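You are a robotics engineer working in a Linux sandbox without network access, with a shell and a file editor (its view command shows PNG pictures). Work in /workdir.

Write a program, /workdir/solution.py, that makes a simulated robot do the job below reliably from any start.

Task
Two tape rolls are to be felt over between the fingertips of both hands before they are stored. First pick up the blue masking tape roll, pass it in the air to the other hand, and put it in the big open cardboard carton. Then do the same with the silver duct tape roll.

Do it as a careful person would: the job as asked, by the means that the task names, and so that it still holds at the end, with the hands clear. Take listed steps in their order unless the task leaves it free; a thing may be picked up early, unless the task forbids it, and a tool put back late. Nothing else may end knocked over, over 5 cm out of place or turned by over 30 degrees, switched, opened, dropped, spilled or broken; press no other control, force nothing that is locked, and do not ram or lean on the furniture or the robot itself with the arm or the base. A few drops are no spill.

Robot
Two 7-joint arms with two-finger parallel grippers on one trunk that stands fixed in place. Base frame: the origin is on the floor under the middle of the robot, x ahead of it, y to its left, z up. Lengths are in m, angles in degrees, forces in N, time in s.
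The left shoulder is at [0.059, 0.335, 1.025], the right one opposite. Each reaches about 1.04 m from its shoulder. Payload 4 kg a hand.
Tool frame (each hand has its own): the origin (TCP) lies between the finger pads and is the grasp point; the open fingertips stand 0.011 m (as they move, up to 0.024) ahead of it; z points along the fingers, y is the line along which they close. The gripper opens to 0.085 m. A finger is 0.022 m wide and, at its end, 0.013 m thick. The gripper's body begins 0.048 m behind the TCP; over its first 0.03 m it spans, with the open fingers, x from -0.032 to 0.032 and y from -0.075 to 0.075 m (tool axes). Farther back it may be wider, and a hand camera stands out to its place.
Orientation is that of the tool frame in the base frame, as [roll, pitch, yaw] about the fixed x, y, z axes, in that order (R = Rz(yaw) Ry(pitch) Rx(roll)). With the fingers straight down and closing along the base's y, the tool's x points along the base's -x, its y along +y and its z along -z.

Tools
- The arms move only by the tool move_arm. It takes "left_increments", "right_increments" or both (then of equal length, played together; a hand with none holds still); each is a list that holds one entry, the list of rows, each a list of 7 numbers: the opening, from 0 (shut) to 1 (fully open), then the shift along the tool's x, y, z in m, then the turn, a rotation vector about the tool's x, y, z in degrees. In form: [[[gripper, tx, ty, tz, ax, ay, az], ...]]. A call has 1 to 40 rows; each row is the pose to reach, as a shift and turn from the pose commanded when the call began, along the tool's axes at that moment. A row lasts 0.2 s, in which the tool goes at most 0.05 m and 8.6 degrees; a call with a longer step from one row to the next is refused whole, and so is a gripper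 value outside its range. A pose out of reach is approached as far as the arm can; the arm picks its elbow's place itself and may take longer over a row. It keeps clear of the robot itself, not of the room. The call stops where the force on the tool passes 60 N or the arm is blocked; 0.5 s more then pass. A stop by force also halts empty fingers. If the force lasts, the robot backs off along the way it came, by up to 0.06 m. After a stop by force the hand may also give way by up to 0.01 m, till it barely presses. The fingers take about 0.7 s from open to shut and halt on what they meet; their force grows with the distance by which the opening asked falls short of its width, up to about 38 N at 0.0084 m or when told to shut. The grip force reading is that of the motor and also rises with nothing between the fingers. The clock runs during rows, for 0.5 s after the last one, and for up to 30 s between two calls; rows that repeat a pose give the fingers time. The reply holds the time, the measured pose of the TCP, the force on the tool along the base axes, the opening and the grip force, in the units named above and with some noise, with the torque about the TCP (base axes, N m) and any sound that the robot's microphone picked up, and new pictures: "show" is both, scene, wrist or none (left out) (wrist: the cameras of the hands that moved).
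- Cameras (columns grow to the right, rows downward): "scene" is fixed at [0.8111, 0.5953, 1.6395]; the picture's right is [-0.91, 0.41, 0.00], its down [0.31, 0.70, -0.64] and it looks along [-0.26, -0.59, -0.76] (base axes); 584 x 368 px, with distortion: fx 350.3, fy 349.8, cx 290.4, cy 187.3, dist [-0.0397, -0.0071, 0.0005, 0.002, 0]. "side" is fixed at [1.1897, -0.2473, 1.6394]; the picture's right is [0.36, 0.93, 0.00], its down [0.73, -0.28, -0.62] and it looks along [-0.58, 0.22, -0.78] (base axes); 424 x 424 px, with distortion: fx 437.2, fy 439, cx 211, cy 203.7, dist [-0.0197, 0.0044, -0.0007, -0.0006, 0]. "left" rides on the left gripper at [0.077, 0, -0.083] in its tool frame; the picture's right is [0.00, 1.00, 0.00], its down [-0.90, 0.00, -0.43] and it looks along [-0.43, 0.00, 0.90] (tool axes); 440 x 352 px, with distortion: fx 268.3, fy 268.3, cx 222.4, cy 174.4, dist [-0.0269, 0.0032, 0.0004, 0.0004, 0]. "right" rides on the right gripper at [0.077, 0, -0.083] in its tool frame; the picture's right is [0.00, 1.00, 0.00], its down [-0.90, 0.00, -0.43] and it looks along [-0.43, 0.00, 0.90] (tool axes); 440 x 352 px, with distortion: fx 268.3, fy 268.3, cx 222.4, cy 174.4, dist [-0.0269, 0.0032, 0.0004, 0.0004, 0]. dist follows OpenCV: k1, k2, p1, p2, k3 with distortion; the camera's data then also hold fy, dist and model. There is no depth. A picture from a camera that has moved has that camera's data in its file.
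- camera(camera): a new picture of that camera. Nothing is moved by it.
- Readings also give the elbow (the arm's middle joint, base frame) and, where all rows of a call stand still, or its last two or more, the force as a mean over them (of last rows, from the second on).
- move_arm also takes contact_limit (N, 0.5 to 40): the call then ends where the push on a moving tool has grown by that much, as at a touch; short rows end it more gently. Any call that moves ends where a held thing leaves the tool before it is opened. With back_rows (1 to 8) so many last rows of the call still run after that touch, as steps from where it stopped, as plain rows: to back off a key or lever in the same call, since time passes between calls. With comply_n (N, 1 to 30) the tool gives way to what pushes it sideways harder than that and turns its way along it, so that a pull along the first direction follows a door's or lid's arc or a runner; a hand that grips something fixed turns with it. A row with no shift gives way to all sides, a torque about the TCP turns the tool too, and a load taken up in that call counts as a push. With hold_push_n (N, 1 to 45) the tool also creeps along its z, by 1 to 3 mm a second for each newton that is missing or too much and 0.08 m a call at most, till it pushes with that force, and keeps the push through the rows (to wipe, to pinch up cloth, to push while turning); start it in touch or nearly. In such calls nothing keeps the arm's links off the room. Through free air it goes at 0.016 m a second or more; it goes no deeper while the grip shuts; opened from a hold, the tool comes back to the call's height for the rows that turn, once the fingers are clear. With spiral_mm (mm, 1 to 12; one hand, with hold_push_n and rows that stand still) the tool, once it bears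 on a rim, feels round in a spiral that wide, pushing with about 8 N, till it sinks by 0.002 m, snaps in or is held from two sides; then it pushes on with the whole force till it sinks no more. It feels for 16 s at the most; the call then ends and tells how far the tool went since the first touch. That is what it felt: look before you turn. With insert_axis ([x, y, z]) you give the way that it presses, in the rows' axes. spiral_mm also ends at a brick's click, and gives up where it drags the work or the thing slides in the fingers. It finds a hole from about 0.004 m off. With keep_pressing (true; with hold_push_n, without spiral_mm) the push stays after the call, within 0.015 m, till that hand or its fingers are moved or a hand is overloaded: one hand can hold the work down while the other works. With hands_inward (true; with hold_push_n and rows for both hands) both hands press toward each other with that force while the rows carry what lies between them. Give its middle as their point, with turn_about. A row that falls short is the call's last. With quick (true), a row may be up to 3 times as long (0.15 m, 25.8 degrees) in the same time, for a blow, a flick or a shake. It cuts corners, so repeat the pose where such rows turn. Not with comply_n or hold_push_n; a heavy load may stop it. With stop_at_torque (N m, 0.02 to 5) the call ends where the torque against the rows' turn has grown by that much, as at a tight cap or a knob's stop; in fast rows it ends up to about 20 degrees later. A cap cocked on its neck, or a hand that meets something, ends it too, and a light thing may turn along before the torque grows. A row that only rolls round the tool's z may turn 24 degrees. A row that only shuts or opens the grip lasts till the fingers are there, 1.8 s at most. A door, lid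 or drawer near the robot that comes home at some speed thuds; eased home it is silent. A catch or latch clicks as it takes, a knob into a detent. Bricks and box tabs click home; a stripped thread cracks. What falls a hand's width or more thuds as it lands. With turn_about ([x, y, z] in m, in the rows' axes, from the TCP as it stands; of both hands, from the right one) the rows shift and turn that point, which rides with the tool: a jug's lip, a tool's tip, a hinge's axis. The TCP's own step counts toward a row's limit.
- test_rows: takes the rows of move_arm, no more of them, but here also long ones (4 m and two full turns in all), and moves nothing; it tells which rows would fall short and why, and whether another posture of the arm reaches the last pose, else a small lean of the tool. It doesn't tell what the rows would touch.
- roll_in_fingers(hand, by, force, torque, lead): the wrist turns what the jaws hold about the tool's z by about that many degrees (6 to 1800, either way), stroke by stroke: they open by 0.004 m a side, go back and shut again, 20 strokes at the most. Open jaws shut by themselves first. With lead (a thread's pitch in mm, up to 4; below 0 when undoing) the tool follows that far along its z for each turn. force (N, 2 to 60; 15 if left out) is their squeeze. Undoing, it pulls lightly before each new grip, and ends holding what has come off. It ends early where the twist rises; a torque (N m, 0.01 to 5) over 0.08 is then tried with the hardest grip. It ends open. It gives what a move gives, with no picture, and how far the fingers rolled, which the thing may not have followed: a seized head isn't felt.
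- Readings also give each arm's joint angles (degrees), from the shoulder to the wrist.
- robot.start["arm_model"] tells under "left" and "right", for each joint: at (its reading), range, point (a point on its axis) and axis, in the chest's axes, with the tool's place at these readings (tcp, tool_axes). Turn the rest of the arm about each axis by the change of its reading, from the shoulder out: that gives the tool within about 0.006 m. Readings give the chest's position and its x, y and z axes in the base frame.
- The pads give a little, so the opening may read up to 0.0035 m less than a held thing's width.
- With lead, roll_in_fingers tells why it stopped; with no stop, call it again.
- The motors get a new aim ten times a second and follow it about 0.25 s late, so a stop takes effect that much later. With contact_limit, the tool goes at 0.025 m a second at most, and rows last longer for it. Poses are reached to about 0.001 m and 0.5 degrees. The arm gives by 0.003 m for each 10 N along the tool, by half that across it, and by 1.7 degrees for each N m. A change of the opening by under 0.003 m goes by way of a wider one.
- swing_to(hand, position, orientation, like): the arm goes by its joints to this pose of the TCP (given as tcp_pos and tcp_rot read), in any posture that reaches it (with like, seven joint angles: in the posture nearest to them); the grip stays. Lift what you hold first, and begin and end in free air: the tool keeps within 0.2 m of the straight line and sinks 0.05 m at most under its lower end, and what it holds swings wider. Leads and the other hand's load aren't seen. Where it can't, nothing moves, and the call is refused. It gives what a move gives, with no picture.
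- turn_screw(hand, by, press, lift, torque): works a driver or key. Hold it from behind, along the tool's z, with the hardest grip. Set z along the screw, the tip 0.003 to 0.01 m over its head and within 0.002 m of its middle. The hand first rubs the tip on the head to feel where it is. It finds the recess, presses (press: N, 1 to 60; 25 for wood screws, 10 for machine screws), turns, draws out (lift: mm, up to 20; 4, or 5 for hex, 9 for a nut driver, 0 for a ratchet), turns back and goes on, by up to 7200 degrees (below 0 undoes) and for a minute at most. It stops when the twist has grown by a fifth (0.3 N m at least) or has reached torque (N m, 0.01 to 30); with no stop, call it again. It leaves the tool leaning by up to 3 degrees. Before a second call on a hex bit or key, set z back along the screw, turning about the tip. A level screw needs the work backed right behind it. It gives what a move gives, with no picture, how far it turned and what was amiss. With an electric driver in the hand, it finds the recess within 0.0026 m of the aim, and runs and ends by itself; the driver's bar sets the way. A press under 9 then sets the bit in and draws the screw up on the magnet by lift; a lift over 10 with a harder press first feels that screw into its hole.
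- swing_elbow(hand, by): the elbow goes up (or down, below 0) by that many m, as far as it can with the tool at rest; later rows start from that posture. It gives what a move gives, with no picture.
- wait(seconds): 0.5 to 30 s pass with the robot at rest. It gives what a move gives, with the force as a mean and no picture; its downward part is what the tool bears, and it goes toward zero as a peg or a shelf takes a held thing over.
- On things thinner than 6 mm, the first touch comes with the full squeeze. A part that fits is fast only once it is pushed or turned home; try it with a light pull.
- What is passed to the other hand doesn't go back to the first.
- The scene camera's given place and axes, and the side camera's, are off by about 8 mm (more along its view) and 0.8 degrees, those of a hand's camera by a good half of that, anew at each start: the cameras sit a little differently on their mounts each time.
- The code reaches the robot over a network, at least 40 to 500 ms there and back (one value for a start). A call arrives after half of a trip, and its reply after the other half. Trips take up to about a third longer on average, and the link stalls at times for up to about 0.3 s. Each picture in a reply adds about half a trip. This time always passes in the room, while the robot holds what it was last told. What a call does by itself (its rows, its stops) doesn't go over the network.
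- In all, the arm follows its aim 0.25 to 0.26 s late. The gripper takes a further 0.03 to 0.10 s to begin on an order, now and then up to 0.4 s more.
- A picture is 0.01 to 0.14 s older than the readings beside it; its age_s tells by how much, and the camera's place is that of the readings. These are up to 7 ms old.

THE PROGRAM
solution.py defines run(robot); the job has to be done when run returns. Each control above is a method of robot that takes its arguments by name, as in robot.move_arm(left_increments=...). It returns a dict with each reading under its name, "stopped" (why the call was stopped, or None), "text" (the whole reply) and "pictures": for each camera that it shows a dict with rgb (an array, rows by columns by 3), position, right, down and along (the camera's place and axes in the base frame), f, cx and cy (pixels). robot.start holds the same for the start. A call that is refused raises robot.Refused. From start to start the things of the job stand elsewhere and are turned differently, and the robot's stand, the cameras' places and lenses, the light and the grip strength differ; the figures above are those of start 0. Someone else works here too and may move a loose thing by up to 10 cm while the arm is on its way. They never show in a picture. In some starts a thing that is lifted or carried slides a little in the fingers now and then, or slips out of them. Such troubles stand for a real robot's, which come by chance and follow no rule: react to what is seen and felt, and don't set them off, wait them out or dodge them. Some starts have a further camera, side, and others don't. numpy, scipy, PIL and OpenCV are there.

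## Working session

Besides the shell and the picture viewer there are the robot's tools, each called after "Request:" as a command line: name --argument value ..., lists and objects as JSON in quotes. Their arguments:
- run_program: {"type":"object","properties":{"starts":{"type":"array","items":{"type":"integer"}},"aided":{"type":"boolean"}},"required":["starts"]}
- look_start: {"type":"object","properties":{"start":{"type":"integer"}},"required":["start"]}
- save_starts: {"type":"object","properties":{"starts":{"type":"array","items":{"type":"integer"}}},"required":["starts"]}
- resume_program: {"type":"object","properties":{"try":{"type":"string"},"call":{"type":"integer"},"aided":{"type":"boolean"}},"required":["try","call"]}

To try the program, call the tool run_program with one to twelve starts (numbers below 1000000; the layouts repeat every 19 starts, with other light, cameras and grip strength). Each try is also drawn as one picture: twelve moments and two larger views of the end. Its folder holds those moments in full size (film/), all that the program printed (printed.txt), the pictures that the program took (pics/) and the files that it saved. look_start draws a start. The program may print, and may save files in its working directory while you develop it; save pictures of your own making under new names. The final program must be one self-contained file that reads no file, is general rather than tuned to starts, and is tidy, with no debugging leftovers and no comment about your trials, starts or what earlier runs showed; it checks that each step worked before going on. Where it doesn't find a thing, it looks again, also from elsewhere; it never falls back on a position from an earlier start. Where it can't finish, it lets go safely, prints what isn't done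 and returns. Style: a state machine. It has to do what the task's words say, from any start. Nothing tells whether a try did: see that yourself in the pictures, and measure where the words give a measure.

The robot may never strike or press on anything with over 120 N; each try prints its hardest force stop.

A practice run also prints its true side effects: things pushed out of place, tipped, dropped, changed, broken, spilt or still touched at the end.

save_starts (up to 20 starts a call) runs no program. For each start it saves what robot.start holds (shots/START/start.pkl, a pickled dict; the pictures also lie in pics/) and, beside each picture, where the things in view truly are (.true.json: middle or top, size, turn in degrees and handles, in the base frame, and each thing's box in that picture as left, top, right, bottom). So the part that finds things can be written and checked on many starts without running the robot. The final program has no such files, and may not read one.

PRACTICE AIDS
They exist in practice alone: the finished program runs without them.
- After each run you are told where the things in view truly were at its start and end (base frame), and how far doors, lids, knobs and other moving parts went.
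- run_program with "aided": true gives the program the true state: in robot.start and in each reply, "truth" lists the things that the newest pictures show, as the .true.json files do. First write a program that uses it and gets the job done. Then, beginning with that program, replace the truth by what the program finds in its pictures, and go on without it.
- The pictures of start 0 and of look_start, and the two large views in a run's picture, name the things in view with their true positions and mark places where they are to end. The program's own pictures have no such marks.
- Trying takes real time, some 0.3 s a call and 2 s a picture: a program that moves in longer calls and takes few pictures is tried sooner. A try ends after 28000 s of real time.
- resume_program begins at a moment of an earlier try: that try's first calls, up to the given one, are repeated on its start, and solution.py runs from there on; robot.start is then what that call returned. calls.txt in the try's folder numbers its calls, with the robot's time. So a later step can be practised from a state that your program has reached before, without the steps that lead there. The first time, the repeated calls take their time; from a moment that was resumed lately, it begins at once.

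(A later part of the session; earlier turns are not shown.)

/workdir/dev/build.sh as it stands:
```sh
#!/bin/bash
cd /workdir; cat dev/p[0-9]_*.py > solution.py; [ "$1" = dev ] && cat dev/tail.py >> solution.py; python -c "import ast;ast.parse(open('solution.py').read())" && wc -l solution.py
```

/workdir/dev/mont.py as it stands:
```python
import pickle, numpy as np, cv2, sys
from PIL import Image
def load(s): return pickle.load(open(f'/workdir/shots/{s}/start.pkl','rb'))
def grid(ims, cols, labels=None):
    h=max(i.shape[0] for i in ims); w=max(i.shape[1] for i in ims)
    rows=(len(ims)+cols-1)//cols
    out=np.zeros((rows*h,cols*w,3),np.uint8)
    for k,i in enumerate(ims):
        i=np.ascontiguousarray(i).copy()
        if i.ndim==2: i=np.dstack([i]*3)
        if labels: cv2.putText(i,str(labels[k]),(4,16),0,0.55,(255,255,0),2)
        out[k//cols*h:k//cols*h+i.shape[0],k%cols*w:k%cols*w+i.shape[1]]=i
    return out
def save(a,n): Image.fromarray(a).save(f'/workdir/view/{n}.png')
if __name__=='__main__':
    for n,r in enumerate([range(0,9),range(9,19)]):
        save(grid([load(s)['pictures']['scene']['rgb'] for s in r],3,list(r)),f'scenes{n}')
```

View /workdir/runs/016_start310/film.png

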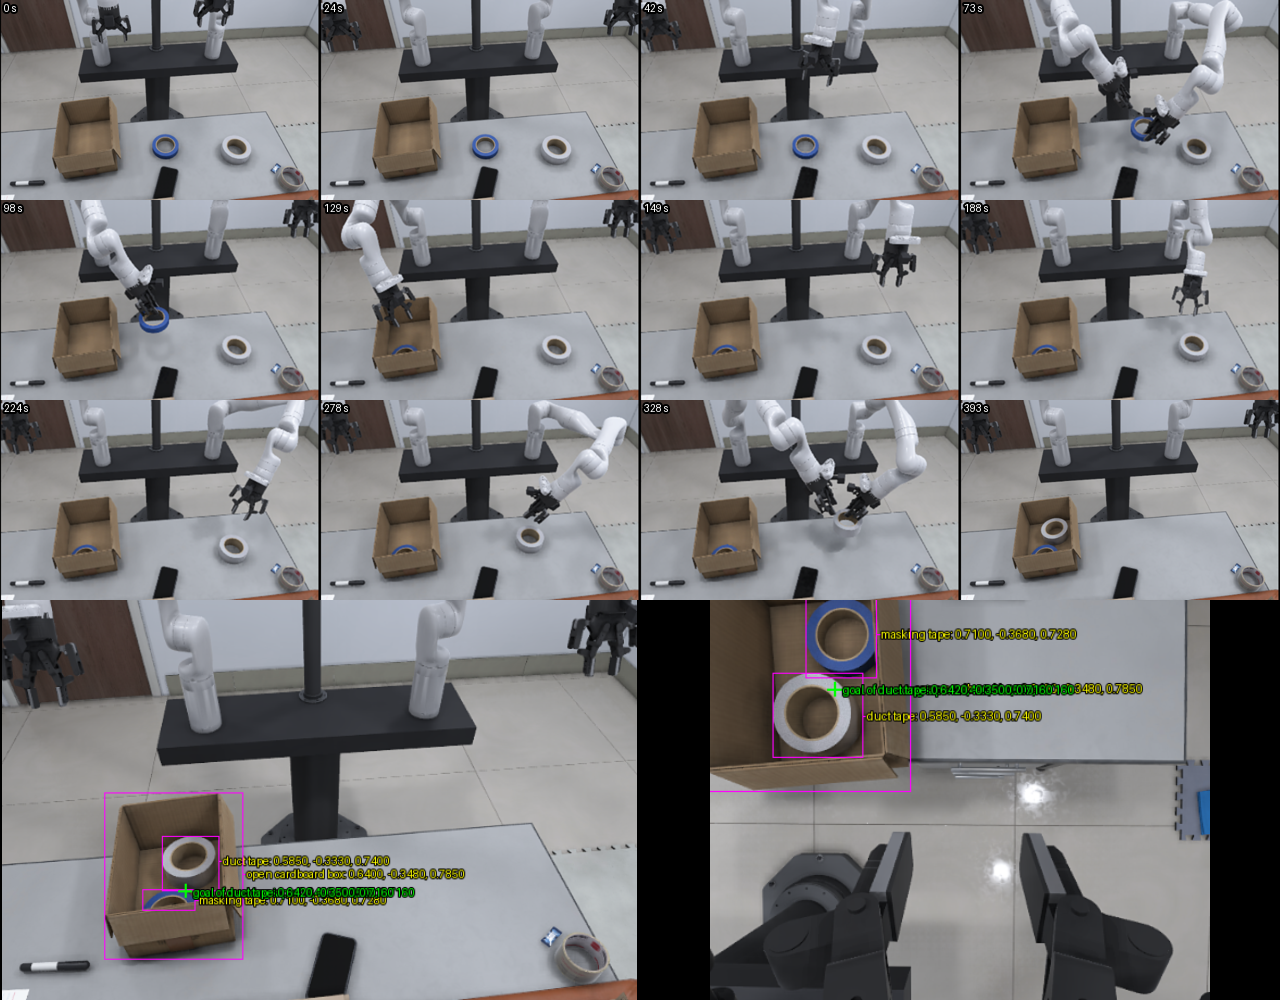

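```bash
cd /workdir; ls runs/016_start310 runs/016_start310/film; ls runs/016_start310/pics | grep png | tr '\n' ' '; sed -n 1,400p runs/016_start310/calls.txt | cut -c1-110 | sed -n '55,150p'
```

```text
runs/016_start310:
calls.txt
film
film.png
pics
printed.txt
solution.py

runs/016_start310/film:
00_0s.png
01_24s.png
02_42s.png
03_73s.png
04_98s.png
05_129s.png
06_149s.png
07_188s.png
08_224s.png
09_278s.png
10_328s.png
11_393s.png
000_left.png 000_right.png 000_scene.png 000_side.png 006_left.png 009_scene.png 010_side.png 013_right.png 018_left.png 022_left.png 024_left.png 027_left.png 030_left.png 034_left.png 038_right.png 040_right.png 049_right.png 055_right.png 058_right.png 061_right.png 065_right.png 067_right.png 074_scene.png 075_side.png 077_right.png 081_left.png 085_left.png 087_left.png 090_left.png 098_scene.png 099_side.png 101_left.png 105_left.png 107_left.png 109_left.png 118_scene.png 119_side.png 121_left.png 125_left.png 127_left.png 129_left.png 137_scene.png 138_side.png 140_left.png 143_left.png 146_left.png 148_left.png 151_left.png 158_scene.png 159_side.png 161_left.png 164_left.png 167_left.png 169_left.png 172_left.png 175_left.png 179_right.png 181_right.png 188_right.png 193_right.png 195_right.png 201_scene.png 202_side.png 204_right.png 55 128.6 s move_arm
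56 129.0 s camera
57 129.5 s camera
58 134.7 s move_arm
59 135.0 s camera
60 141.4 s move_arm
61 145.2 s move_arm
62 145.6 s camera
63 149.1 s test_rows
64 152.2 s move_arm
65 152.5 s camera
66 156.5 s move_arm
67 156.8 s camera
68 160.1 s move_arm
69 160.3 s camera
70 162.6 s move_arm
71 164.6 s move_arm
72 166.4 s wait
73 168.4 s move_arm
74 169.9 s move_arm
75 175.1 s move_arm
76 175.3 s camera
77 175.8 s camera
78 180.7 s move_arm
79 181.0 s camera
80 184.4 s test_rows
81 187.7 s move_arm
82 188.0 s camera
83 192.1 s move_arm
84 192.4 s camera
85 195.7 s move_arm
86 195.9 s camera
87 198.2 s move_arm
88 200.2 s move_arm
89 202.0 s wait
90 204.0 s move_arm
91 205.4 s move_arm
92 210.3 s move_arm
93 210.6 s camera
94 211.0 s camera
95 215.9 s move_arm
96 216.2 s camera
97 219.8 s test_rows
98 223.6 s move_arm
99 223.9 s camera
100 228.0 s move_arm
101 228.3 s camera
102 231.6 s move_arm
103 231.9 s camera
104 234.2 s move_arm
105 236.2 s move_arm
106 237.9 s wait
107 240.0 s move_arm
108 241.4 s move_arm
109 246.3 s move_arm
110 246.6 s camera
111 247.2 s camera
112 252.0 s move_arm
113 252.3 s camera
114 255.4 s test_rows
115 259.3 s move_arm
116 259.6 s camera
117 263.7 s move_arm
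118 264.0 s camera
119 267.2 s move_arm
120 267.5 s camera
121 269.8 s move_arm
122 271.8 s move_arm
123 272.1 s camera
124 273.0 s test_rows
125 278.3 s move_arm
126 280.1 s wait
127 282.1 s move_arm
128 287.9 s move_arm
129 288.2 s camera
130 288.7 s camera
131 294.0 s move_arm
132 294.4 s camera
133 297.4 s test_rows
134 301.4 s move_arm
135 301.7 s camera
136 305.9 s move_arm
137 306.2 s camera
138 309.5 s move_arm
139 309.7 s camera
140 312.0 s move_arm
141 314.2 s move_arm
142 314.5 s camera
143 315.5 s test_rows
144 319.5 s move_arm
145 319.8 s camera
146 321.2 s test_rows
147 327.5 s move_arm
148 327.8 s camera
149 331.8 s move_arm
150 332.1 s camera
```

```bash
cd /workdir; dev/build.sh >/dev/null; cat >> solution.py <<'E'

def run(robot):
    def show(r, tag):
        t = [x for x in r.get('truth', []) if 'duct' in str(x.get('name'))]
        print(tag, r['time'], r['left_tcp_pos'], r['left_tcp_rot'], 'w', r['left_gripper_width'], 'grip', r['left_grasp_force'], 'F', r['left_wrist_force'], 'T', r['left_ft_torque'], r['stopped'], t and t[0].get('middle'))
    show(robot.start, 'start')
    R = Rotation.from_euler('xyz', robot.start['left_tcp_rot'], degrees=True).as_matrix()
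    show(robot.move_arm(left_increments=[[[0.0] * 7] * 4], show='wrist'), 'shut')
    for i in range(6):
        d = R.T @ np.array([0, 0, 0.015])
        show(robot.move_arm(left_increments=[[[0.0, *(d * k / 3), 0, 0, 0] for k in (1, 2, 3)]], show='wrist'), 'lift')
    for i in range(3):
        show(robot.wait(seconds=3), 'wait')
    show(robot.camera(camera='left'), 'end')
E
```

```text
(no output)
```

Request:
resume_program --try "016_start310" --call 69 --aided true

```text
start 310: the program crashed; ended at 180 s after 11 calls; force stops 0; side effects: none; picture: runs/017_start310/film.png
truly, at the start (base frame, m): masking tape middle [0.684, -0.032, 0.722], turned 101.0 degrees; carton top [0.642, -0.35, 0.716], turned -175.0 degrees; duct tape middle [0.741, 0.255, 0.734], turned 128.0 degrees; open cardboard box middle [0.64, -0.348, 0.785], turned -175.0 degrees
truly, at the end (base frame, m): masking tape middle [0.71, -0.368, 0.728], turned 26.0 degrees; carton top [0.642, -0.35, 0.716], turned -175.0 degrees; duct tape middle [0.742, 0.257, 0.734], turned 127.0 degrees; wrapped mint middle [0.832, 0.398, 0.714], turned -145.0 degrees; left side wall rear tab middle [0.969, 0.238, 0.726], turned to -0.0 degrees (shut 0.0, open 60.0); left side wall front tab middle [0.968, 0.158, 0.726], turned to -0.0 degrees (shut 0.0, open 60.0); left side wall middle [0.985, 0.198, 0.726], turned to 2.2 degrees (shut 0.0, open 90.0); packing tape roll middle [0.892, 0.425, 0.732], turned 10.0 degrees; left back corner flap middle [1.0, 0.284, 0.727], turned to 0.1 degrees (shut 0.0, open 90.0); mobile phone middle [0.853, -0.05, 0.715], turned -20.0 degrees; left lid side flap middle [0.999, 0.374, 0.742], turned to -0.0 degrees (shut 0.0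, open 90.0); left front corner flap tab middle [1.033, 0.093, 0.726], turned to 0.0 degrees (shut 0.0, open 60.0); left lid side flap tab middle [0.996, 0.418, 0.752], turned to 5.0 degrees (shut 0.0, open 60.0); left front corner flap middle [1.048, 0.11, 0.726], turned to 178.2 degrees (shut 0.0, open 90.0); left lid corner flap tab middle [0.999, 0.435, 0.772], turned to 0.0 degrees (shut 0.0, open 60.0); left lid corner flap middle [1.001, 0.435, 0.77], turned to -0.0 degrees (shut 0.0, open 90.0)
truly, parts that move: left front corner flap tab turns from 0 (shut) to 60 (open) degrees: -0 at the start, -0 to -0 on the way, 0 at the end; left front corner flap turns from 0 (shut) to 90 (open) degrees: 3.6 at the start, 3.6 to 3.6 on the way, 3.6 at the end; left front corner flap turns from 0 (shut) to 90 (open) degrees: 1.1 at the start, 1.1 to 1.1 on the way, 1.1 at the end; left front corner flap tab turns from 0 (shut) to 60 (open) degrees: -0 at the start, -0 to -0 on the way, -0 at the end; left side wall turns from 0 (shut) to 90 (open) degrees: 2.2 at the start, 2.2 to 2.2 on the way, 2.2 at the end; left side wall rear tab turns from 0 (shut) to 60 (open) degrees: -0 at the start, -0 to -0 on the way, -0 at the end; left side wall front tab turns from 0 (shut) to 60 (open) degrees: -0 at the start, -0 to -0 on the way, -0 at the end; left front corner flap tab turns from 0 (shut) to 60 (open) degrees: 0 at the start, 0 to 0 on the way, 0 at the end
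start 157.0 [0.7454, 0.2094, 0.7573] [-179.5, -35.2, 9.6] w 0.047 grip 0.0 F [0.4, -0.4, 0.3] T [0.0, 0.0, 0.01] None None
shut 159.1 [0.7453, 0.2093, 0.7578] [-179.8, -35.2, 9.8] w 0.0229 grip 38.3 F [0.4, 0.3, 0.3] T [-0.17, 0.0, -0.04] None None
lift 160.8 [0.7451, 0.2098, 0.7727] [-179.9, -35.0, 9.9] w 0.0229 grip 38.9 F [-0.5, 0.5, -2.8] T [-0.16, -0.01, -0.06] None None
lift 162.3 [0.7453, 0.2106, 0.7878] [-180.0, -35.1, 9.9] w 0.0229 grip 38.9 F [-0.2, -0.3, -2.3] T [-0.12, -0.02, -0.03] None None
lift 164.0 [0.7456, 0.21, 0.8036] [-179.8, -35.1, 9.8] w 0.0161 grip 2.0 F [-0.2, -0.4, -0.2] T [0.0, 0.0, -0.02] None None
lift 165.2 [0.7456, 0.2104, 0.8028] [-179.8, -35.1, 9.7] w 0.0002 grip 30.7 F [0.3, 0.1, 0.1] T [-0.01, 0.02, 0.01] stopped in row 1 (left hand): the held thing left the tool; the commanded pose is now the measured one None
lift 166.7 [0.745, 0.2105, 0.8176] [-179.8, -35.1, 9.7] w 0.0002 grip 29.9 F [-0.1, 0.8, 0.6] T [-0.03, -0.01, 0.02] None None
lift 168.2 [0.745, 0.2108, 0.8333] [-179.8, -35.1, 9.7] w 0.0002 grip 30.6 F [-0.7, 0.7, -0.3] T [0.02, 0.0, 0.02] None None
wait 172.3 [0.7451, 0.2106, 0.8333] [-179.8, -35.1, 9.7] w 0.0002 grip 30.7 F [-0.2, -0.2, -0.1] T [0.03, -0.03, 0.01] None None
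wait 176.1 [0.7451, 0.2106, 0.8333] [-179.8, -35.1, 9.7] w 0.0002 grip 31.0 F [0.5, 0.6, 0.1] T [0.01, 0.01, 0.01] None None
wait 179.9 [0.7451, 0.2106, 0.8333] [-179.8, -35.1, 9.7] w 0.0002 grip 30.6 F [0.4, 0.2, -0.4] T [0.0, -0.02, -0.01] None None
Traceback (most recent call last):
  File "solution.py", line 1522, in run
    show(robot.camera(camera='left'), 'end')
    ~~~~^^^^^^^^^^^^^^^^^^^^^^^^^^^^^^^^^^^^
  File "solution.py", line 1513, in show
    print(tag, r['time'], r['left_tcp_pos'], r['left_tcp_rot'], 'w', r['left_gripper_width'], 'grip', r['left_grasp_force'], 'F', r['left_wrist_force'], 'T', r['left_ft_torque'], r['stopped'], t and t[0].get('middle'))
               ~^^^^^^^^
KeyError: 'time'
```

```bash
cd /workdir; dev/build.sh >/dev/null; ls runs/017_start310/pics | grep png | tr '\n' ' '; python - <<'E'
import glob,cv2,numpy as np
fs=sorted(glob.glob('runs/017_start310/pics/*_left.png'))
print(fs)
ims=[cv2.imread(f) for f in fs][-9:-3]
g=np.vstack([np.hstack(ims[:3]),np.hstack(ims[3:6])])
cv2.imwrite('view/slip310.png',g)
E
```

```text
091_left.png 092_left.png 093_left.png 094_left.png 095_left.png 096_left.png 098_left.png 099_left.png 104_left.png ['runs/017_start310/pics/091_left.png', 'runs/017_start310/pics/092_left.png', 'runs/017_start310/pics/093_left.png', 'runs/017_start310/pics/094_left.png', 'runs/017_start310/pics/095_left.png', 'runs/017_start310/pics/096_left.png', 'runs/017_start310/pics/098_left.png', 'runs/017_start310/pics/099_left.png', 'runs/017_start310/pics/104_left.png']
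```

View /workdir/view/slip310.png

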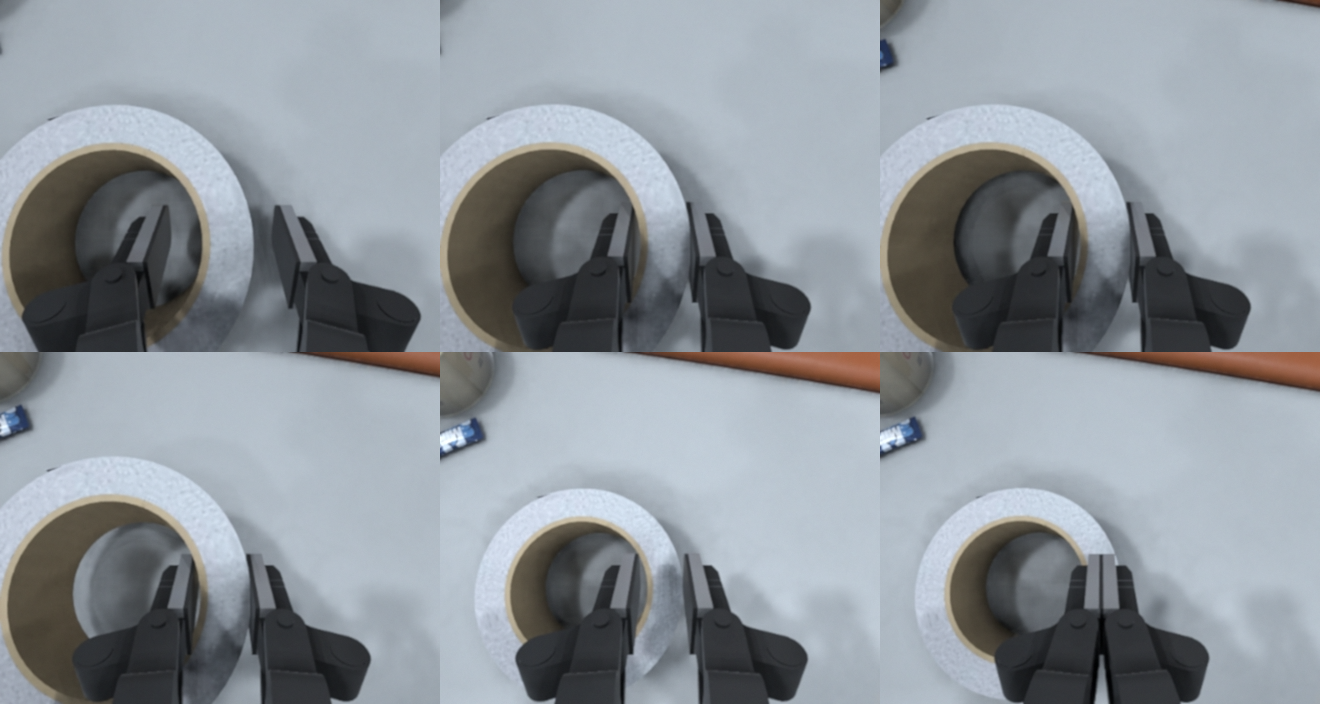

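```bash
cd /workdir; md5sum solution.py dev/final_a.py
```

```text
15a776aad1a3b8afc10515991ab3acc8  solution.py
15a776aad1a3b8afc10515991ab3acc8  dev/final_a.py
```

Request:
run_program --starts '[311,312,313,314,315,316,317,318,319,320,321,322]'

```text
start 311: the program ran to its end; ended at 208 s after 94 calls; force stops 0; side effects: none; picture: runs/018_start311/film.png
truly, at the start (base frame, m): masking tape middle [0.716, -0.004, 0.722], turned -42.0 degrees; carton top [0.668, -0.398, 0.716], turned 95.0 degrees; duct tape middle [0.786, 0.283, 0.734], turned 35.0 degrees
truly, at the end (base frame, m): masking tape middle [0.669, -0.464, 0.728], turned 142.0 degrees; carton top [0.668, -0.398, 0.716], turned 95.0 degrees; duct tape middle [0.69, -0.335, 0.74], turned -58.0 degrees; open cardboard box middle [0.671, -0.396, 0.785], turned 95.0 degrees
truly, parts that move: left front corner flap tab turns from 0 (shut) to 60 (open) degrees: -0 at the start, -0 to -0 on the way, -0 at the end; left front corner flap turns from 0 (shut) to 90 (open) degrees: 3.6 at the start, 3.6 to 3.6 on the way, 3.6 at the end; left front corner flap turns from 0 (shut) to 90 (open) degrees: 1.1 at the start, 1.1 to 1.1 on the way, 1.1 at the end; left side wall front tab turns from 0 (shut) to 60 (open) degrees: -0 at the start, -0 to -0 on the way, -0 at the end; left side wall front tab turns from 0 (shut) to 60 (open) degrees: -0 at the start, -0 to -0 on the way, -0 at the end; front wall turns from 0 (shut) to 90 (open) degrees: 0 at the start, 0 to 0 on the way, 0 at the end; left side wall turns from 0 (shut) to 90 (open) degrees: 2.2 at the start, 2.2 to 2.2 on the way, 2.2 at the end; left side wall turns from 0 (shut) to 90 (open)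 degrees: 2.5 at the start, 2.5 to 2.5 on the way, 2.5 at the end
The blue masking tape roll was passed and is in the carton.
The silver duct tape roll was passed and is in the carton.
Done: both rolls were passed from hand to hand and are in the carton.

start 312: the program ran to its end; ended at 223 s after 103 calls; force stops 0; side effects: none; picture: runs/018_start312/film.png
truly, at the start (base frame, m): masking tape middle [0.694, 0.085, 0.722], turned 99.0 degrees; carton top [0.67, -0.293, 0.716], turned -164.0 degrees; duct tape middle [0.72, 0.3, 0.734], turned -90.0 degrees; open cardboard box middle [0.667, -0.291, 0.785], turned -164.0 degrees
truly, at the end (base frame, m): masking tape middle [0.726, -0.25, 0.728], turned -36.0 degrees; carton top [0.67, -0.293, 0.716], turned -164.0 degrees; duct tape middle [0.624, -0.328, 0.74], turned 51.0 degrees
truly, parts that move: left front corner flap tab turns from 0 (shut) to 60 (open) degrees: -0 at the start, -0 to -0 on the way, -0 at the end; left front corner flap turns from 0 (shut) to 90 (open) degrees: 3.6 at the start, 3.6 to 3.6 on the way, 3.6 at the end; left front corner flap turns from 0 (shut) to 90 (open) degrees: 1.1 at the start, 1.1 to 1.1 on the way, 1.1 at the end; left side wall front tab turns from 0 (shut) to 60 (open) degrees: -0 at the start, -0 to -0 on the way, -0 at the end; left side wall rear tab turns from 0 (shut) to 60 (open) degrees: -0 at the start, -0 to -0 on the way, -0 at the end; left side wall turns from 0 (shut) to 90 (open) degrees: 2.2 at the start, 2.2 to 2.2 on the way, 2.2 at the end; left side wall front tab turns from 0 (shut) to 60 (open) degrees: -0 at the start, -0 to -0 on the way, -0 at the end; front wall turns from 0 (shut) to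 90 (open) degrees: 0 at the start, 0 to 0 on the way, 0 at the end
The blue masking tape roll was passed and is in the carton.
LOWER: the roll has shifted in the fingers
The silver duct tape roll was passed and is in the carton.
Done: both rolls were passed from hand to hand and are in the carton.

start 313: the program ran to its end; ended at 280 s after 104 calls; force stops 0; side effects: none; picture: runs/018_start313/film.png
truly, at the start (base frame, m): masking tape middle [0.713, 0.175, 0.722], turned -3.0 degrees; carton top [0.72, -0.23, 0.716], turned -90.0 degrees; duct tape middle [0.762, 0.368, 0.734], turned 20.0 degrees
truly, at the end (base frame, m): masking tape middle [0.715, -0.165, 0.728], turned -80.0 degrees; carton top [0.72, -0.23, 0.716], turned -90.0 degrees; duct tape middle [0.745, -0.289, 0.74], turned -143.0 degrees
truly, parts that move: left side wall front tab turns from 0 (shut) to 60 (open) degrees: -0 at the start, -0 to -0 on the way, -0 at the end; left side wall rear tab turns from 0 (shut) to 60 (open) degrees: -0 at the start, -0 to -0 on the way, -0 at the end; left side wall turns from 0 (shut) to 90 (open) degrees: 2.2 at the start, 2.2 to 2.5 on the way, 2.5 at the end; left back corner flap turns from 0 (shut) to 90 (open) degrees: 0.1 at the start, 0.1 to 0.1 on the way, 0.1 at the end; left back corner flap tab turns from 0 (shut) to 60 (open) degrees: -0 at the start, -0 to -0 on the way, -0 at the end; left front corner flap tab turns from 0 (shut) to 60 (open) degrees: -0 at the start, -0 to -0 on the way, -0 at the end; left front corner flap turns from 0 (shut) to 90 (open) degrees: 1.1 at the start, 1.1 to 1.1 on the way, 1.1 at the end; left front corner flap turns from 0 (shut) to 90 (open) degrees: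 3.6 at the start, 3.6 to 3.6 on the way, 3.6 at the end
PICK: the blue masking tape roll isn't seen where it was
The blue masking tape roll was passed and is in the carton.
The silver duct tape roll was passed and is in the carton.
Done: both rolls were passed from hand to hand and are in the carton.

start 314: the program ran to its end; ended at 233 s after 97 calls; force stops 0; side effects: none; picture: runs/018_start314/film.png
truly, at the start (base frame, m): masking tape middle [0.669, 0.023, 0.722], turned -31.0 degrees; carton top [0.67, -0.33, 0.716], turned -90.0 degrees; duct tape middle [0.735, 0.231, 0.734], turned 65.0 degrees; open cardboard box middle [0.667, -0.332, 0.785], turned -90.0 degrees
truly, at the end (base frame, m): masking tape middle [0.655, -0.264, 0.728], turned -101.0 degrees; carton top [0.67, -0.33, 0.716], turned -90.0 degrees; duct tape middle [0.697, -0.39, 0.74], turned -97.0 degrees
truly, parts that move: left front corner flap tab turns from 0 (shut) to 60 (open) degrees: -0 at the start, -0 to -0 on the way, -0 at the end; left front corner flap turns from 0 (shut) to 90 (open) degrees: 3.6 at the start, 3.6 to 3.6 on the way, 3.6 at the end; left front corner flap turns from 0 (shut) to 90 (open) degrees: 1.1 at the start, 1.1 to 1.1 on the way, 1.1 at the end; left side wall front tab turns from 0 (shut) to 60 (open) degrees: -0 at the start, -0 to -0 on the way, -0 at the end; left side wall rear tab turns from 0 (shut) to 60 (open) degrees: -0 at the start, -0 to -0 on the way, -0 at the end; left side wall turns from 0 (shut) to 90 (open) degrees: 2.2 at the start, 2.2 to 2.5 on the way, 2.2 at the end; left side wall front tab turns from 0 (shut) to 60 (open) degrees: -0 at the start, -0 to -0 on the way, -0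 at the end; left side wall front tab turns from 0 (shut) to 60 (open) degrees: -0 at the start, -0 to -0 on the way, -0 at the end
The blue masking tape roll was passed and is in the carton.
The silver duct tape roll was passed and is in the carton.
Done: both rolls were passed from hand to hand and are in the carton.

start 315: the program ran to its end; ended at 213 s after 94 calls; force stops 0; side effects: none; picture: runs/018_start315/film.png
truly, at the start (base frame, m): masking tape middle [0.63, 0.011, 0.722], turned 92.0 degrees; carton top [0.595, -0.209, 0.716], turned -5.0 degrees; duct tape middle [0.689, 0.286, 0.734], turned -37.0 degrees; open cardboard box middle [0.597, -0.212, 0.785], turned -5.0 degrees
truly, at the end (base frame, m): masking tape middle [0.662, -0.19, 0.728], turned -70.0 degrees; carton top [0.595, -0.209, 0.716], turned -5.0 degrees; duct tape middle [0.535, -0.218, 0.74], turned -26.0 degrees
truly, parts that move: left front corner flap tab turns from 0 (shut) to 60 (open) degrees: -0 at the start, -0 to -0 on the way, -0 at the end; left front corner flap turns from 0 (shut) to 90 (open) degrees: 3.6 at the start, 3.6 to 3.6 on the way, 3.6 at the end; left front corner flap turns from 0 (shut) to 90 (open) degrees: 1.1 at the start, 1.1 to 1.1 on the way, 1.1 at the end; front wall turns from 0 (shut) to 90 (open) degrees: 0 at the start, 0 to 0 on the way, 0 at the end; left side wall front tab turns from 0 (shut) to 60 (open) degrees: -0 at the start, -0 to -0 on the way, -0 at the end; left side wall front tab turns from 0 (shut) to 60 (open) degrees: -0 at the start, -0 to -0 on the way, -0 at the end; right front corner flap tab turns from 0 (shut) to 60 (open) degrees: 0.1 at the start, 0.1 to 0.1 on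 the way, 0.1 at the end; left side wall turns from 0 (shut) to 90 (open) degrees: 2.2 at the start, 2.2 to 2.5 on the way, 2.2 at the end
The blue masking tape roll was passed and is in the carton.
The silver duct tape roll was passed and is in the carton.
Done: both rolls were passed from hand to hand and are in the carton.

start 316: the program ran to its end; ended at 238 s after 114 calls; force stops 0; side effects: none; picture: runs/018_start316/film.png
truly, at the start (base frame, m): masking tape middle [0.692, 0.2, 0.722], turned 105.0 degrees; carton top [0.67, -0.23, 0.716], turned -90.0 degrees; duct tape middle [0.719, 0.428, 0.734], turned 77.0 degrees; open cardboard box middle [0.667, -0.232, 0.785], turned -90.0 degrees
truly, at the end (base frame, m): masking tape middle [0.66, -0.165, 0.728], turned 28.0 degrees; carton top [0.67, -0.23, 0.716], turned -90.0 degrees; duct tape middle [0.696, -0.289, 0.74], turned -82.0 degrees
truly, parts that move: left side wall front tab turns from 0 (shut) to 60 (open) degrees: -0 at the start, -0 to -0 on the way, -0 at the end; left side wall rear tab turns from 0 (shut) to 60 (open) degrees: -0 at the start, -0 to -0 on the way, -0 at the end; left side wall turns from 0 (shut) to 90 (open) degrees: 2.2 at the start, 2.2 to 2.2 on the way, 2.2 at the end; left back corner flap turns from 0 (shut) to 90 (open) degrees: 0.1 at the start, 0.1 to 0.1 on the way, 0.1 at the end; left lid side flap turns from 0 (shut) to 90 (open) degrees: -0 at the start, -0 to -0 on the way, -0 at the end; left front corner flap tab turns from 0 (shut) to 60 (open) degrees: 0 at the start, 0 to 0 on the way, 0 at the end; left front corner flap turns from 0 (shut) to 90 (open) degrees: 1.1 at the start, 1.1 to 1.1 on the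 way, 1.1 at the end; left front corner flap tab turns from 0 (shut) to 60 (open) degrees: -0 at the start, -0 to -0 on the way, -0 at the end
PICK: the blue masking tape roll isn't seen where it was
The blue masking tape roll was passed and is in the carton.
LOWER: the roll has shifted in the fingers
The silver duct tape roll was passed and is in the carton.
Done: both rolls were passed from hand to hand and are in the carton.

start 317: the program ran to its end; ended at 208 s after 94 calls; force stops 0; side effects: none; picture: runs/018_start317/film.png
truly, at the start (base frame, m): masking tape middle [0.715, 0.038, 0.722], turned 137.0 degrees; carton top [0.699, -0.228, 0.716], turned -5.0 degrees; duct tape middle [0.776, 0.319, 0.734], turned -161.0 degrees
truly, at the end (base frame, m): masking tape middle [0.764, -0.239, 0.728], turned 48.0 degrees; carton top [0.699, -0.228, 0.716], turned -5.0 degrees; duct tape middle [0.641, -0.198, 0.74], turned 150.0 degrees
truly, parts that move: left side wall front tab turns from 0 (shut) to 60 (open) degrees: -0 at the start, -0 to -0 on the way, -0 at the end; left front corner flap tab turns from 0 (shut) to 60 (open) degrees: -0 at the start, -0 to -0 on the way, -0 at the end; left front corner flap turns from 0 (shut) to 90 (open) degrees: 1.1 at the start, 1.1 to 1.1 on the way, 1.1 at the end; left front corner flap turns from 0 (shut) to 90 (open) degrees: 3.6 at the start, 3.6 to 3.6 on the way, 3.6 at the end; left side wall turns from 0 (shut) to 90 (open) degrees: 2.2 at the start, 2.2 to 2.2 on the way, 2.2 at the end; left side wall front tab turns from 0 (shut) to 60 (open) degrees: -0 at the start, -0 to -0 on the way, -0 at the end; left front corner flap tab turns from 0 (shut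) to 60 (open) degrees: 0 at the start, 0 to 0 on the way, 0 at the end; front wall turns from 0 (shut) to 90 (open) degrees: 0 at the start, 0 to 0 on the way, 0 at the end
The blue masking tape roll was passed and is in the carton.
The silver duct tape roll was passed and is in the carton.
Done: both rolls were passed from hand to hand and are in the carton.

start 318: the program ran to its end; ended at 297 s after 144 calls; force stops 0; side effects: none; picture: runs/018_start318/film.png
truly, at the start (base frame, m): masking tape middle [0.731, 0.05, 0.722], turned -68.0 degrees; carton top [0.738, -0.239, 0.716], turned 176.0 degrees; duct tape middle [0.774, 0.28, 0.734], turned 173.0 degrees
truly, at the end (base frame, m): masking tape middle [0.802, -0.247, 0.728], turned -162.0 degrees; carton top [0.738, -0.239, 0.716], turned 176.0 degrees; duct tape middle [0.68, -0.201, 0.74], turned 48.0 degrees
truly, parts that move: left front corner flap tab turns from 0 (shut) to 60 (open) degrees: -0 at the start, -0 to -0 on the way, -0 at the end; left front corner flap turns from 0 (shut) to 90 (open) degrees: 1.1 at the start, 1.1 to 1.1 on the way, 1.1 at the end; left front corner flap turns from 0 (shut) to 90 (open) degrees: 3.6 at the start, 3.6 to 3.6 on the way, 3.6 at the end; left side wall rear tab turns from 0 (shut) to 60 (open) degrees: -0 at the start, -0 to -0 on the way, -0 at the end; left side wall turns from 0 (shut) to 90 (open) degrees: 2.2 at the start, 2.2 to 2.5 on the way, 2.5 at the end; left side wall front tab turns from 0 (shut) to 60 (open) degrees: -0 at the start, -0 to -0 on the way, -0 at the end; left front corner flap tab turns from 0 (shut) to 60 (open) degrees: 0 at the start, 0 to 0 on the way, 0 at the end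; front wall turns from 0 (shut) to 90 (open) degrees: 0 at the start, 0 to 0 on the way, 0 at the end
PICK: the blue masking tape roll isn't seen where it was
PICK: the roll slipped out of the left hand
The blue masking tape roll was passed and is in the carton.
PRESENT: the roll slipped out of the left hand
LOWER: the roll has shifted in the fingers
The silver duct tape roll was passed and is in the carton.
Done: both rolls were passed from hand to hand and are in the carton.

start 319: the program ran to its end; ended at 238 s after 115 calls; force stops 0; side effects: none; picture: runs/018_start319/film.png
truly, at the start (base frame, m): masking tape middle [0.619, 0.14, 0.722], turned -14.0 degrees; carton top [0.647, -0.243, 0.716], turned -5.0 degrees; duct tape middle [0.663, 0.38, 0.734], turned 25.0 degrees; open cardboard box middle [0.649, -0.246, 0.785], turned -5.0 degrees
truly, at the end (base frame, m): masking tape middle [0.717, -0.253, 0.728], turned -114.0 degrees; carton top [0.647, -0.243, 0.716], turned -5.0 degrees; duct tape middle [0.592, -0.21, 0.74], turned -5.0 degrees
truly, parts that move: left side wall front tab turns from 0 (shut) to 60 (open) degrees: -0 at the start, -0 to -0 on the way, -0 at the end; left side wall turns from 0 (shut) to 90 (open) degrees: 2.2 at the start, 2.2 to 2.2 on the way, 2.2 at the end; left back corner flap turns from 0 (shut) to 90 (open) degrees: 0.1 at the start, 0.1 to 0.1 on the way, 0.1 at the end; left back corner flap tab turns from 0 (shut) to 60 (open) degrees: -0 at the start, -0 to -0 on the way, -0 at the end; left front corner flap turns from 0 (shut) to 90 (open) degrees: 1.1 at the start, 1.1 to 1.1 on the way, 1.1 at the end; left front corner flap tab turns from 0 (shut) to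 60 (open) degrees: -0 at the start, -0 to -0 on the way, -0 at the end; left front corner flap turns from 0 (shut) to 90 (open) degrees: 3.6 at the start, 3.6 to 3.6 on the way, 3.6 at the end; left lid side flap turns from 0 (shut) to 90 (open) degrees: -0 at the start, -0 to -0 on the way, -0 at the end
The blue masking tape roll was passed and is in the carton.
LOWER: the carton wasn't seen where it had been
LOWER: the roll has shifted in the fingers
The silver duct tape roll was passed and is in the carton.
Done: both rolls were passed from hand to hand and are in the carton.

start 320: the program ran to its end; ended at 241 s after 96 calls; force stops 0; side effects: none; picture: runs/018_start320/film.png
truly, at the start (base frame, m): masking tape middle [0.678, 0.234, 0.722], turned -48.0 degrees; carton top [0.615, -0.239, 0.716], turned -91.0 degrees; duct tape middle [0.701, 0.418, 0.734], turned -111.0 degrees
truly, at the end (base frame, m): masking tape middle [0.636, -0.175, 0.728], turned -26.0 degrees; carton top [0.615, -0.239, 0.716], turned -91.0 degrees; duct tape middle [0.596, -0.298, 0.74], turned 64.0 degrees
truly, parts that move: left side wall rear tab turns from 0 (shut) to 60 (open) degrees: -0 at the start, -0 to -0 on the way, -0 at the end; left side wall front tab turns from 0 (shut) to 60 (open) degrees: -0 at the start, -0 to -0 on the way, -0 at the end; left side wall turns from 0 (shut) to 90 (open) degrees: 2.2 at the start, 2.2 to 2.2 on the way, 2.2 at the end; left back corner flap turns from 0 (shut) to 90 (open) degrees: 0.1 at the start, 0.1 to 0.1 on the way, 0.1 at the end; left back corner flap tab turns from 0 (shut) to 60 (open) degrees: -0 at the start, -0 to -0 on the way, -0 at the end; left lid side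 flap turns from 0 (shut) to 90 (open) degrees: -0 at the start, -0 to -0 on the way, -0 at the end; left front corner flap tab turns from 0 (shut) to 60 (open) degrees: 0 at the start, 0 to 0 on the way, -0 at the end; left front corner flap turns from 0 (shut) to 90 (open) degrees: 178.2 at the start, 3.6 to 178.2 on the way, 3.6 at the end
The blue masking tape roll was passed and is in the carton.
The silver duct tape roll was passed and is in the carton.
Done: both rolls were passed from hand to hand and are in the carton.

start 321: the program ran to its end; ended at 224 s after 94 calls; force stops 0; side effects: none; picture: runs/018_start321/film.png
truly, at the start (base frame, m): masking tape middle [0.677, 0.157, 0.722], turned -98.0 degrees; carton top [0.696, -0.253, 0.716], turned 85.0 degrees; duct tape middle [0.712, 0.347, 0.734], turned 4.0 degrees; open cardboard box middle [0.699, -0.251, 0.785], turned 85.0 degrees
truly, at the end (base frame, m): masking tape middle [0.697, -0.187, 0.728], turned 176.0 degrees; carton top [0.696, -0.253, 0.716], turned 85.0 degrees; duct tape middle [0.718, -0.314, 0.74], turned -162.0 degrees
truly, parts that move: left side wall front tab turns from 0 (shut) to 60 (open) degrees: -0 at the start, -0 to -0 on the way, -0 at the end; left side wall rear tab turns from 0 (shut) to 60 (open) degrees: -0 at the start, -0 to -0 on the way, -0 at the end; left side wall turns from 0 (shut) to 90 (open) degrees: 2.2 at the start, 2.2 to 2.2 on the way, 2.2 at the end; left front corner flap tab turns from 0 (shut) to 60 (open) degrees: -0 at the start, -0 to -0 on the way, -0 at the end; left front corner flap turns from 0 (shut) to 90 (open) degrees: 1.1 at the start, 1.1 to 1.1 on the way, 1.1 at the end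; left front corner flap turns from 0 (shut) to 90 (open) degrees: 3.6 at the start, 3.6 to 3.6 on the way, 3.6 at the end; left back corner flap turns from 0 (shut) to 90 (open) degrees: 0.1 at the start, 0.1 to 0.1 on the way, 0.1 at the end; left side wall front tab turns from 0 (shut) to 60 (open) degrees: -0 at the start, -0 to -0 on the way, -0 at the end
The blue masking tape roll was passed and is in the carton.
The silver duct tape roll was passed and is in the carton.
Done: both rolls were passed from hand to hand and are in the carton.

start 322: the program ran to its end; ended at 441 s after 216 calls; force stops 0; side effects: none; picture: runs/018_start322/film.png
truly, at the start (base frame, m): masking tape middle [0.714, 0.081, 0.722], turned -62.0 degrees; duct tape middle [0.777, 0.322, 0.734], turned 67.0 degrees
truly, at the end (base frame, m): masking tape middle [0.753, 0.154, 0.722], turned -27.0 degrees; carton top [0.737, -0.263, 0.716], turned -76.0 degrees; duct tape middle [0.777, 0.322, 0.734], turned 67.0 degrees
truly, parts that move: left side wall front tab turns from 0 (shut) to 60 (open) degrees: -0 at the start, -0 to -0 on the way, -0 at the end; left side wall rear tab turns from 0 (shut) to 60 (open) degrees: -0 at the start, -0 to -0 on the way, -0 at the end; left side wall turns from 0 (shut) to 90 (open) degrees: 2.2 at the start, 2.2 to 2.5 on the way, 2.2 at the end; left front corner flap tab turns from 0 (shut) to 60 (open) degrees: -0 at the start, -0 to -0 on the way, -0 at the end; left front corner flap turns from 0 (shut) to 90 (open) degrees: 1.1 at the start, 1.1 to 1.1 on the way, 1.1 at the end; left front corner flap turns from 0 (shut) to 90 (open) degrees: 3.6 at the start, 3.6 to 3.6 on the way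, 3.6 at the end; left back corner flap turns from 0 (shut) to 90 (open) degrees: 0.1 at the start, 0.1 to 0.1 on the way, 0.1 at the end; left front corner flap tab turns from 0 (shut) to 60 (open) degrees: 0 at the start, 0 to 0 on the way, 0 at the end
PICK: the left fingers didn't close on the roll's wall
PICK: the blue masking tape roll isn't seen where it was
TAKE: the blue masking tape roll isn't seen where it was
TAKE: the blue masking tape roll isn't seen where it was
TAKE: the blue masking tape roll isn't seen where it was
TAKE: the blue masking tape roll isn't seen where it was
TAKE: the blue masking tape roll isn't seen where it was
TAKE: the blue masking tape roll isn't seen where it was
PUT_BACK: the left arm was stopped: stopped in row 11 (left hand): the force on the tool changed by as much as was asked; the commanded pose now lies on the row's line, as far along as the tool got
TAKE: the blue masking tape roll isn't seen where it was
TAKE: the blue masking tape roll isn't seen where it was
TAKE: the blue masking tape roll isn't seen where it was
PUT_BACK: the left arm was stopped: stopped in row 11 (left hand): the force on the tool changed by as much as was asked; the commanded pose now lies on the row's line, as far along as the tool got
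PUT_BACK: the left arm was stopped: stopped in row 11 (left hand): the force on the tool changed by as much as was asked; the commanded pose now lies on the row's line, as far along as the tool got
PUT_BACK: the left arm was stopped: stopped in row 11 (left hand): the force on the tool changed by as much as was asked; the commanded pose now lies on the row's line, as far along as the tool got
PUT_BACK: the left arm was stopped: stopped in row 11 (left hand): the force on the tool changed by as much as was asked; the commanded pose now lies on the row's line, as far along as the tool got
PUT_BACK: the left arm was stopped: stopped in row 11 (left hand): the force on the tool changed by as much as was asked; the commanded pose now lies on the row's line, as far along as the tool got
PUT_BACK: the left arm was stopped: stopped in row 11 (left hand): the force on the tool changed by as much as was asked; the commanded pose now lies on the row's line, as far along as the tool got
Not done: the blue masking tape roll is neither passed nor in the carton.
Not done: the silver duct tape roll is neither passed nor in the carton.
```

View /workdir/runs/018_start322/film.png

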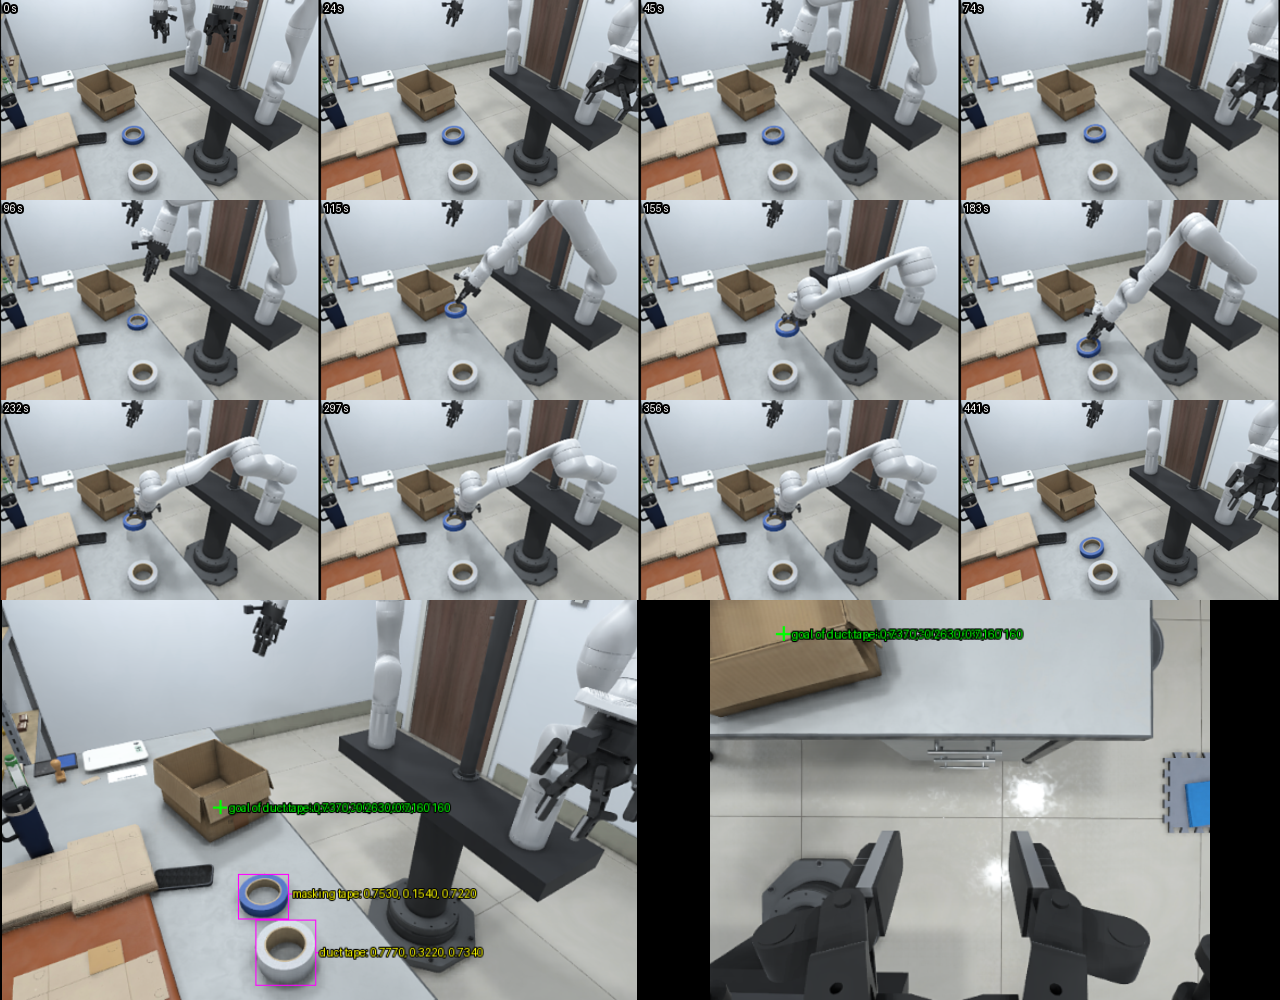

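```bash
cd /workdir; ls runs/018_start322/pics | grep png | tr '\n' ' '; cat dev/lib.py; python - <<'E'
import glob,cv2,numpy as np
fs=sorted(glob.glob('runs/018_start322/pics/*_left.png')+glob.glob('runs/018_start322/pics/*_right.png'))[:20]
ims=[cv2.resize(cv2.imread(f),(330,264)) for f in fs]
for im,f in zip(ims,fs): cv2.putText(im,f.split('/')[-1],(4,16),0,0.55,(0,255,255),2)
cv2.imwrite('view/f322.png',np.vstack([np.hstack(ims[i:i+5]) for i in range(0,20,5)]))
E
```

```text
000_left.png 000_right.png 000_scene.png 000_side.png 006_left.png 009_scene.png 010_side.png 013_right.png 017_left.png 021_left.png 024_left.png 026_left.png 034_left.png 037_scene.png 038_side.png 041_left.png 044_left.png 047_left.png 052_left.png 055_left.png 058_left.png 061_left.png 064_left.png 068_left.png 072_right.png 077_left.png 080_left.png 084_right.png 089_left.png 091_left.png 095_right.png 100_left.png 109_left.png 113_left.png 115_left.png 118_left.png 121_left.png 125_left.png 130_right.png 135_left.png 138_left.png 142_right.png 147_left.png 150_left.png 155_right.png 159_left.png 168_left.png 173_left.png 177_right.png 182_left.png 185_left.png 189_right.png 194_left.png 197_left.png 201_right.png 206_left.png 213_left.png 220_left.png 226_left.png 233_left.png 239_left.png 246_left.png import sys,time,glob,json; sys.path.insert(0,'/workdir/dev')
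from mont import *
def src(*n): return ''.join(open(f).read() for k in n for f in sorted(glob.glob(f'/workdir/dev/p{k}_*.py')))
def hp(d,h): return Pose(np.array(d[h+'_tcp_pos']),Rotation.from_euler('xyz',d[h+'_tcp_rot'],degrees=True).as_matrix())
def draw(im,v,P,c,k,r=1):
    for p in v.project(np.asarray(P).reshape(-1,3)): cv2.circle(im,(int((p[0]+.5)*k),int((p[1]+.5)*k)),r,c,-1)
def big(rgb,k): return cv2.resize(np.ascontiguousarray(rgb),None,fx=k,fy=k,interpolation=cv2.INTER_CUBIC)
def truth(s):
    T={}
    for f in glob.glob(f'/workdir/shots/{s}/pics/*.true.json'):
        for t in json.load(open(f))['things']: T[t['name']]=t
    return T
import os
def calib(s):
    f=f'/tmp/calib{s}.pkl'
    if not os.path.exists(f):
        d=load(s); pickle.dump({c:(colour_cast(p),mount_error(p,hp(d,c),.0853) if c in('left','right') else (0,0,0)) for c,p in d['pictures'].items()},open(f,'wb'))
    return {c:Calibration(*v) for c,v in pickle.load(open(f,'rb')).items()}
def yawerr(c,t): return (np.degrees(np.arctan2(c.pose.R[1,0],c.pose.R[0,0]))-t['yaw']+90)%180-90
def replay(run,k):
    L=pickle.load(open(f'/workdir/runs/{run}/looks.pkl','rb'))[k]
    f=[f for f in sorted(glob.glob(f'/workdir/runs/{run}/pics/*.png'),key=lambda f:int(os.path.basename(f).split('_')[0])) if not os.path.basename(f).startswith('000')][k]
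    assert L['cam'] in f
    pic=picfile(f); v=View(pic,Calibration(*L['calib']))
    for p,R,w,ld in L['hands'].values(): v.hide_hand(Pose(p,R),w)
    loads={h:Ring(MASKING_TAPE if ld[0] else DUCT_TAPE,ld[1],ld[2]).carried_by(Pose(p,R)) for h,(p,R,w,ld) in L['hands'].items() if ld}
    return v,pic,L,loads
def picfile(f):
    pic=json.load(open(f[:-4]+'.json')); pic['rgb']=np.array(Image.open(f).convert('RGB')); return pic
import re
def states(run):
    """list of (state, line, [look indices])"""
    out=[]
    for l in open(f'/workdir/runs/{run}/log.txt'):
        l=re.sub(r'np.float64|array','',l)
        if '==' in l: out.append((l.split()[2],l,[]))
        elif l.strip().startswith('look'): out[-1][2].append((int(l.split()[1]),l.split()[2]))
    return out
def carton_of(line):
    m=re.search(r'carton \(\(\[([^\]]*)\]\), \(?(-?[\d.]+)',line)
    return Carton(Pose(np.array([float(x) for x in m[1].split(',')]),about_z(float(m[2]))))
```

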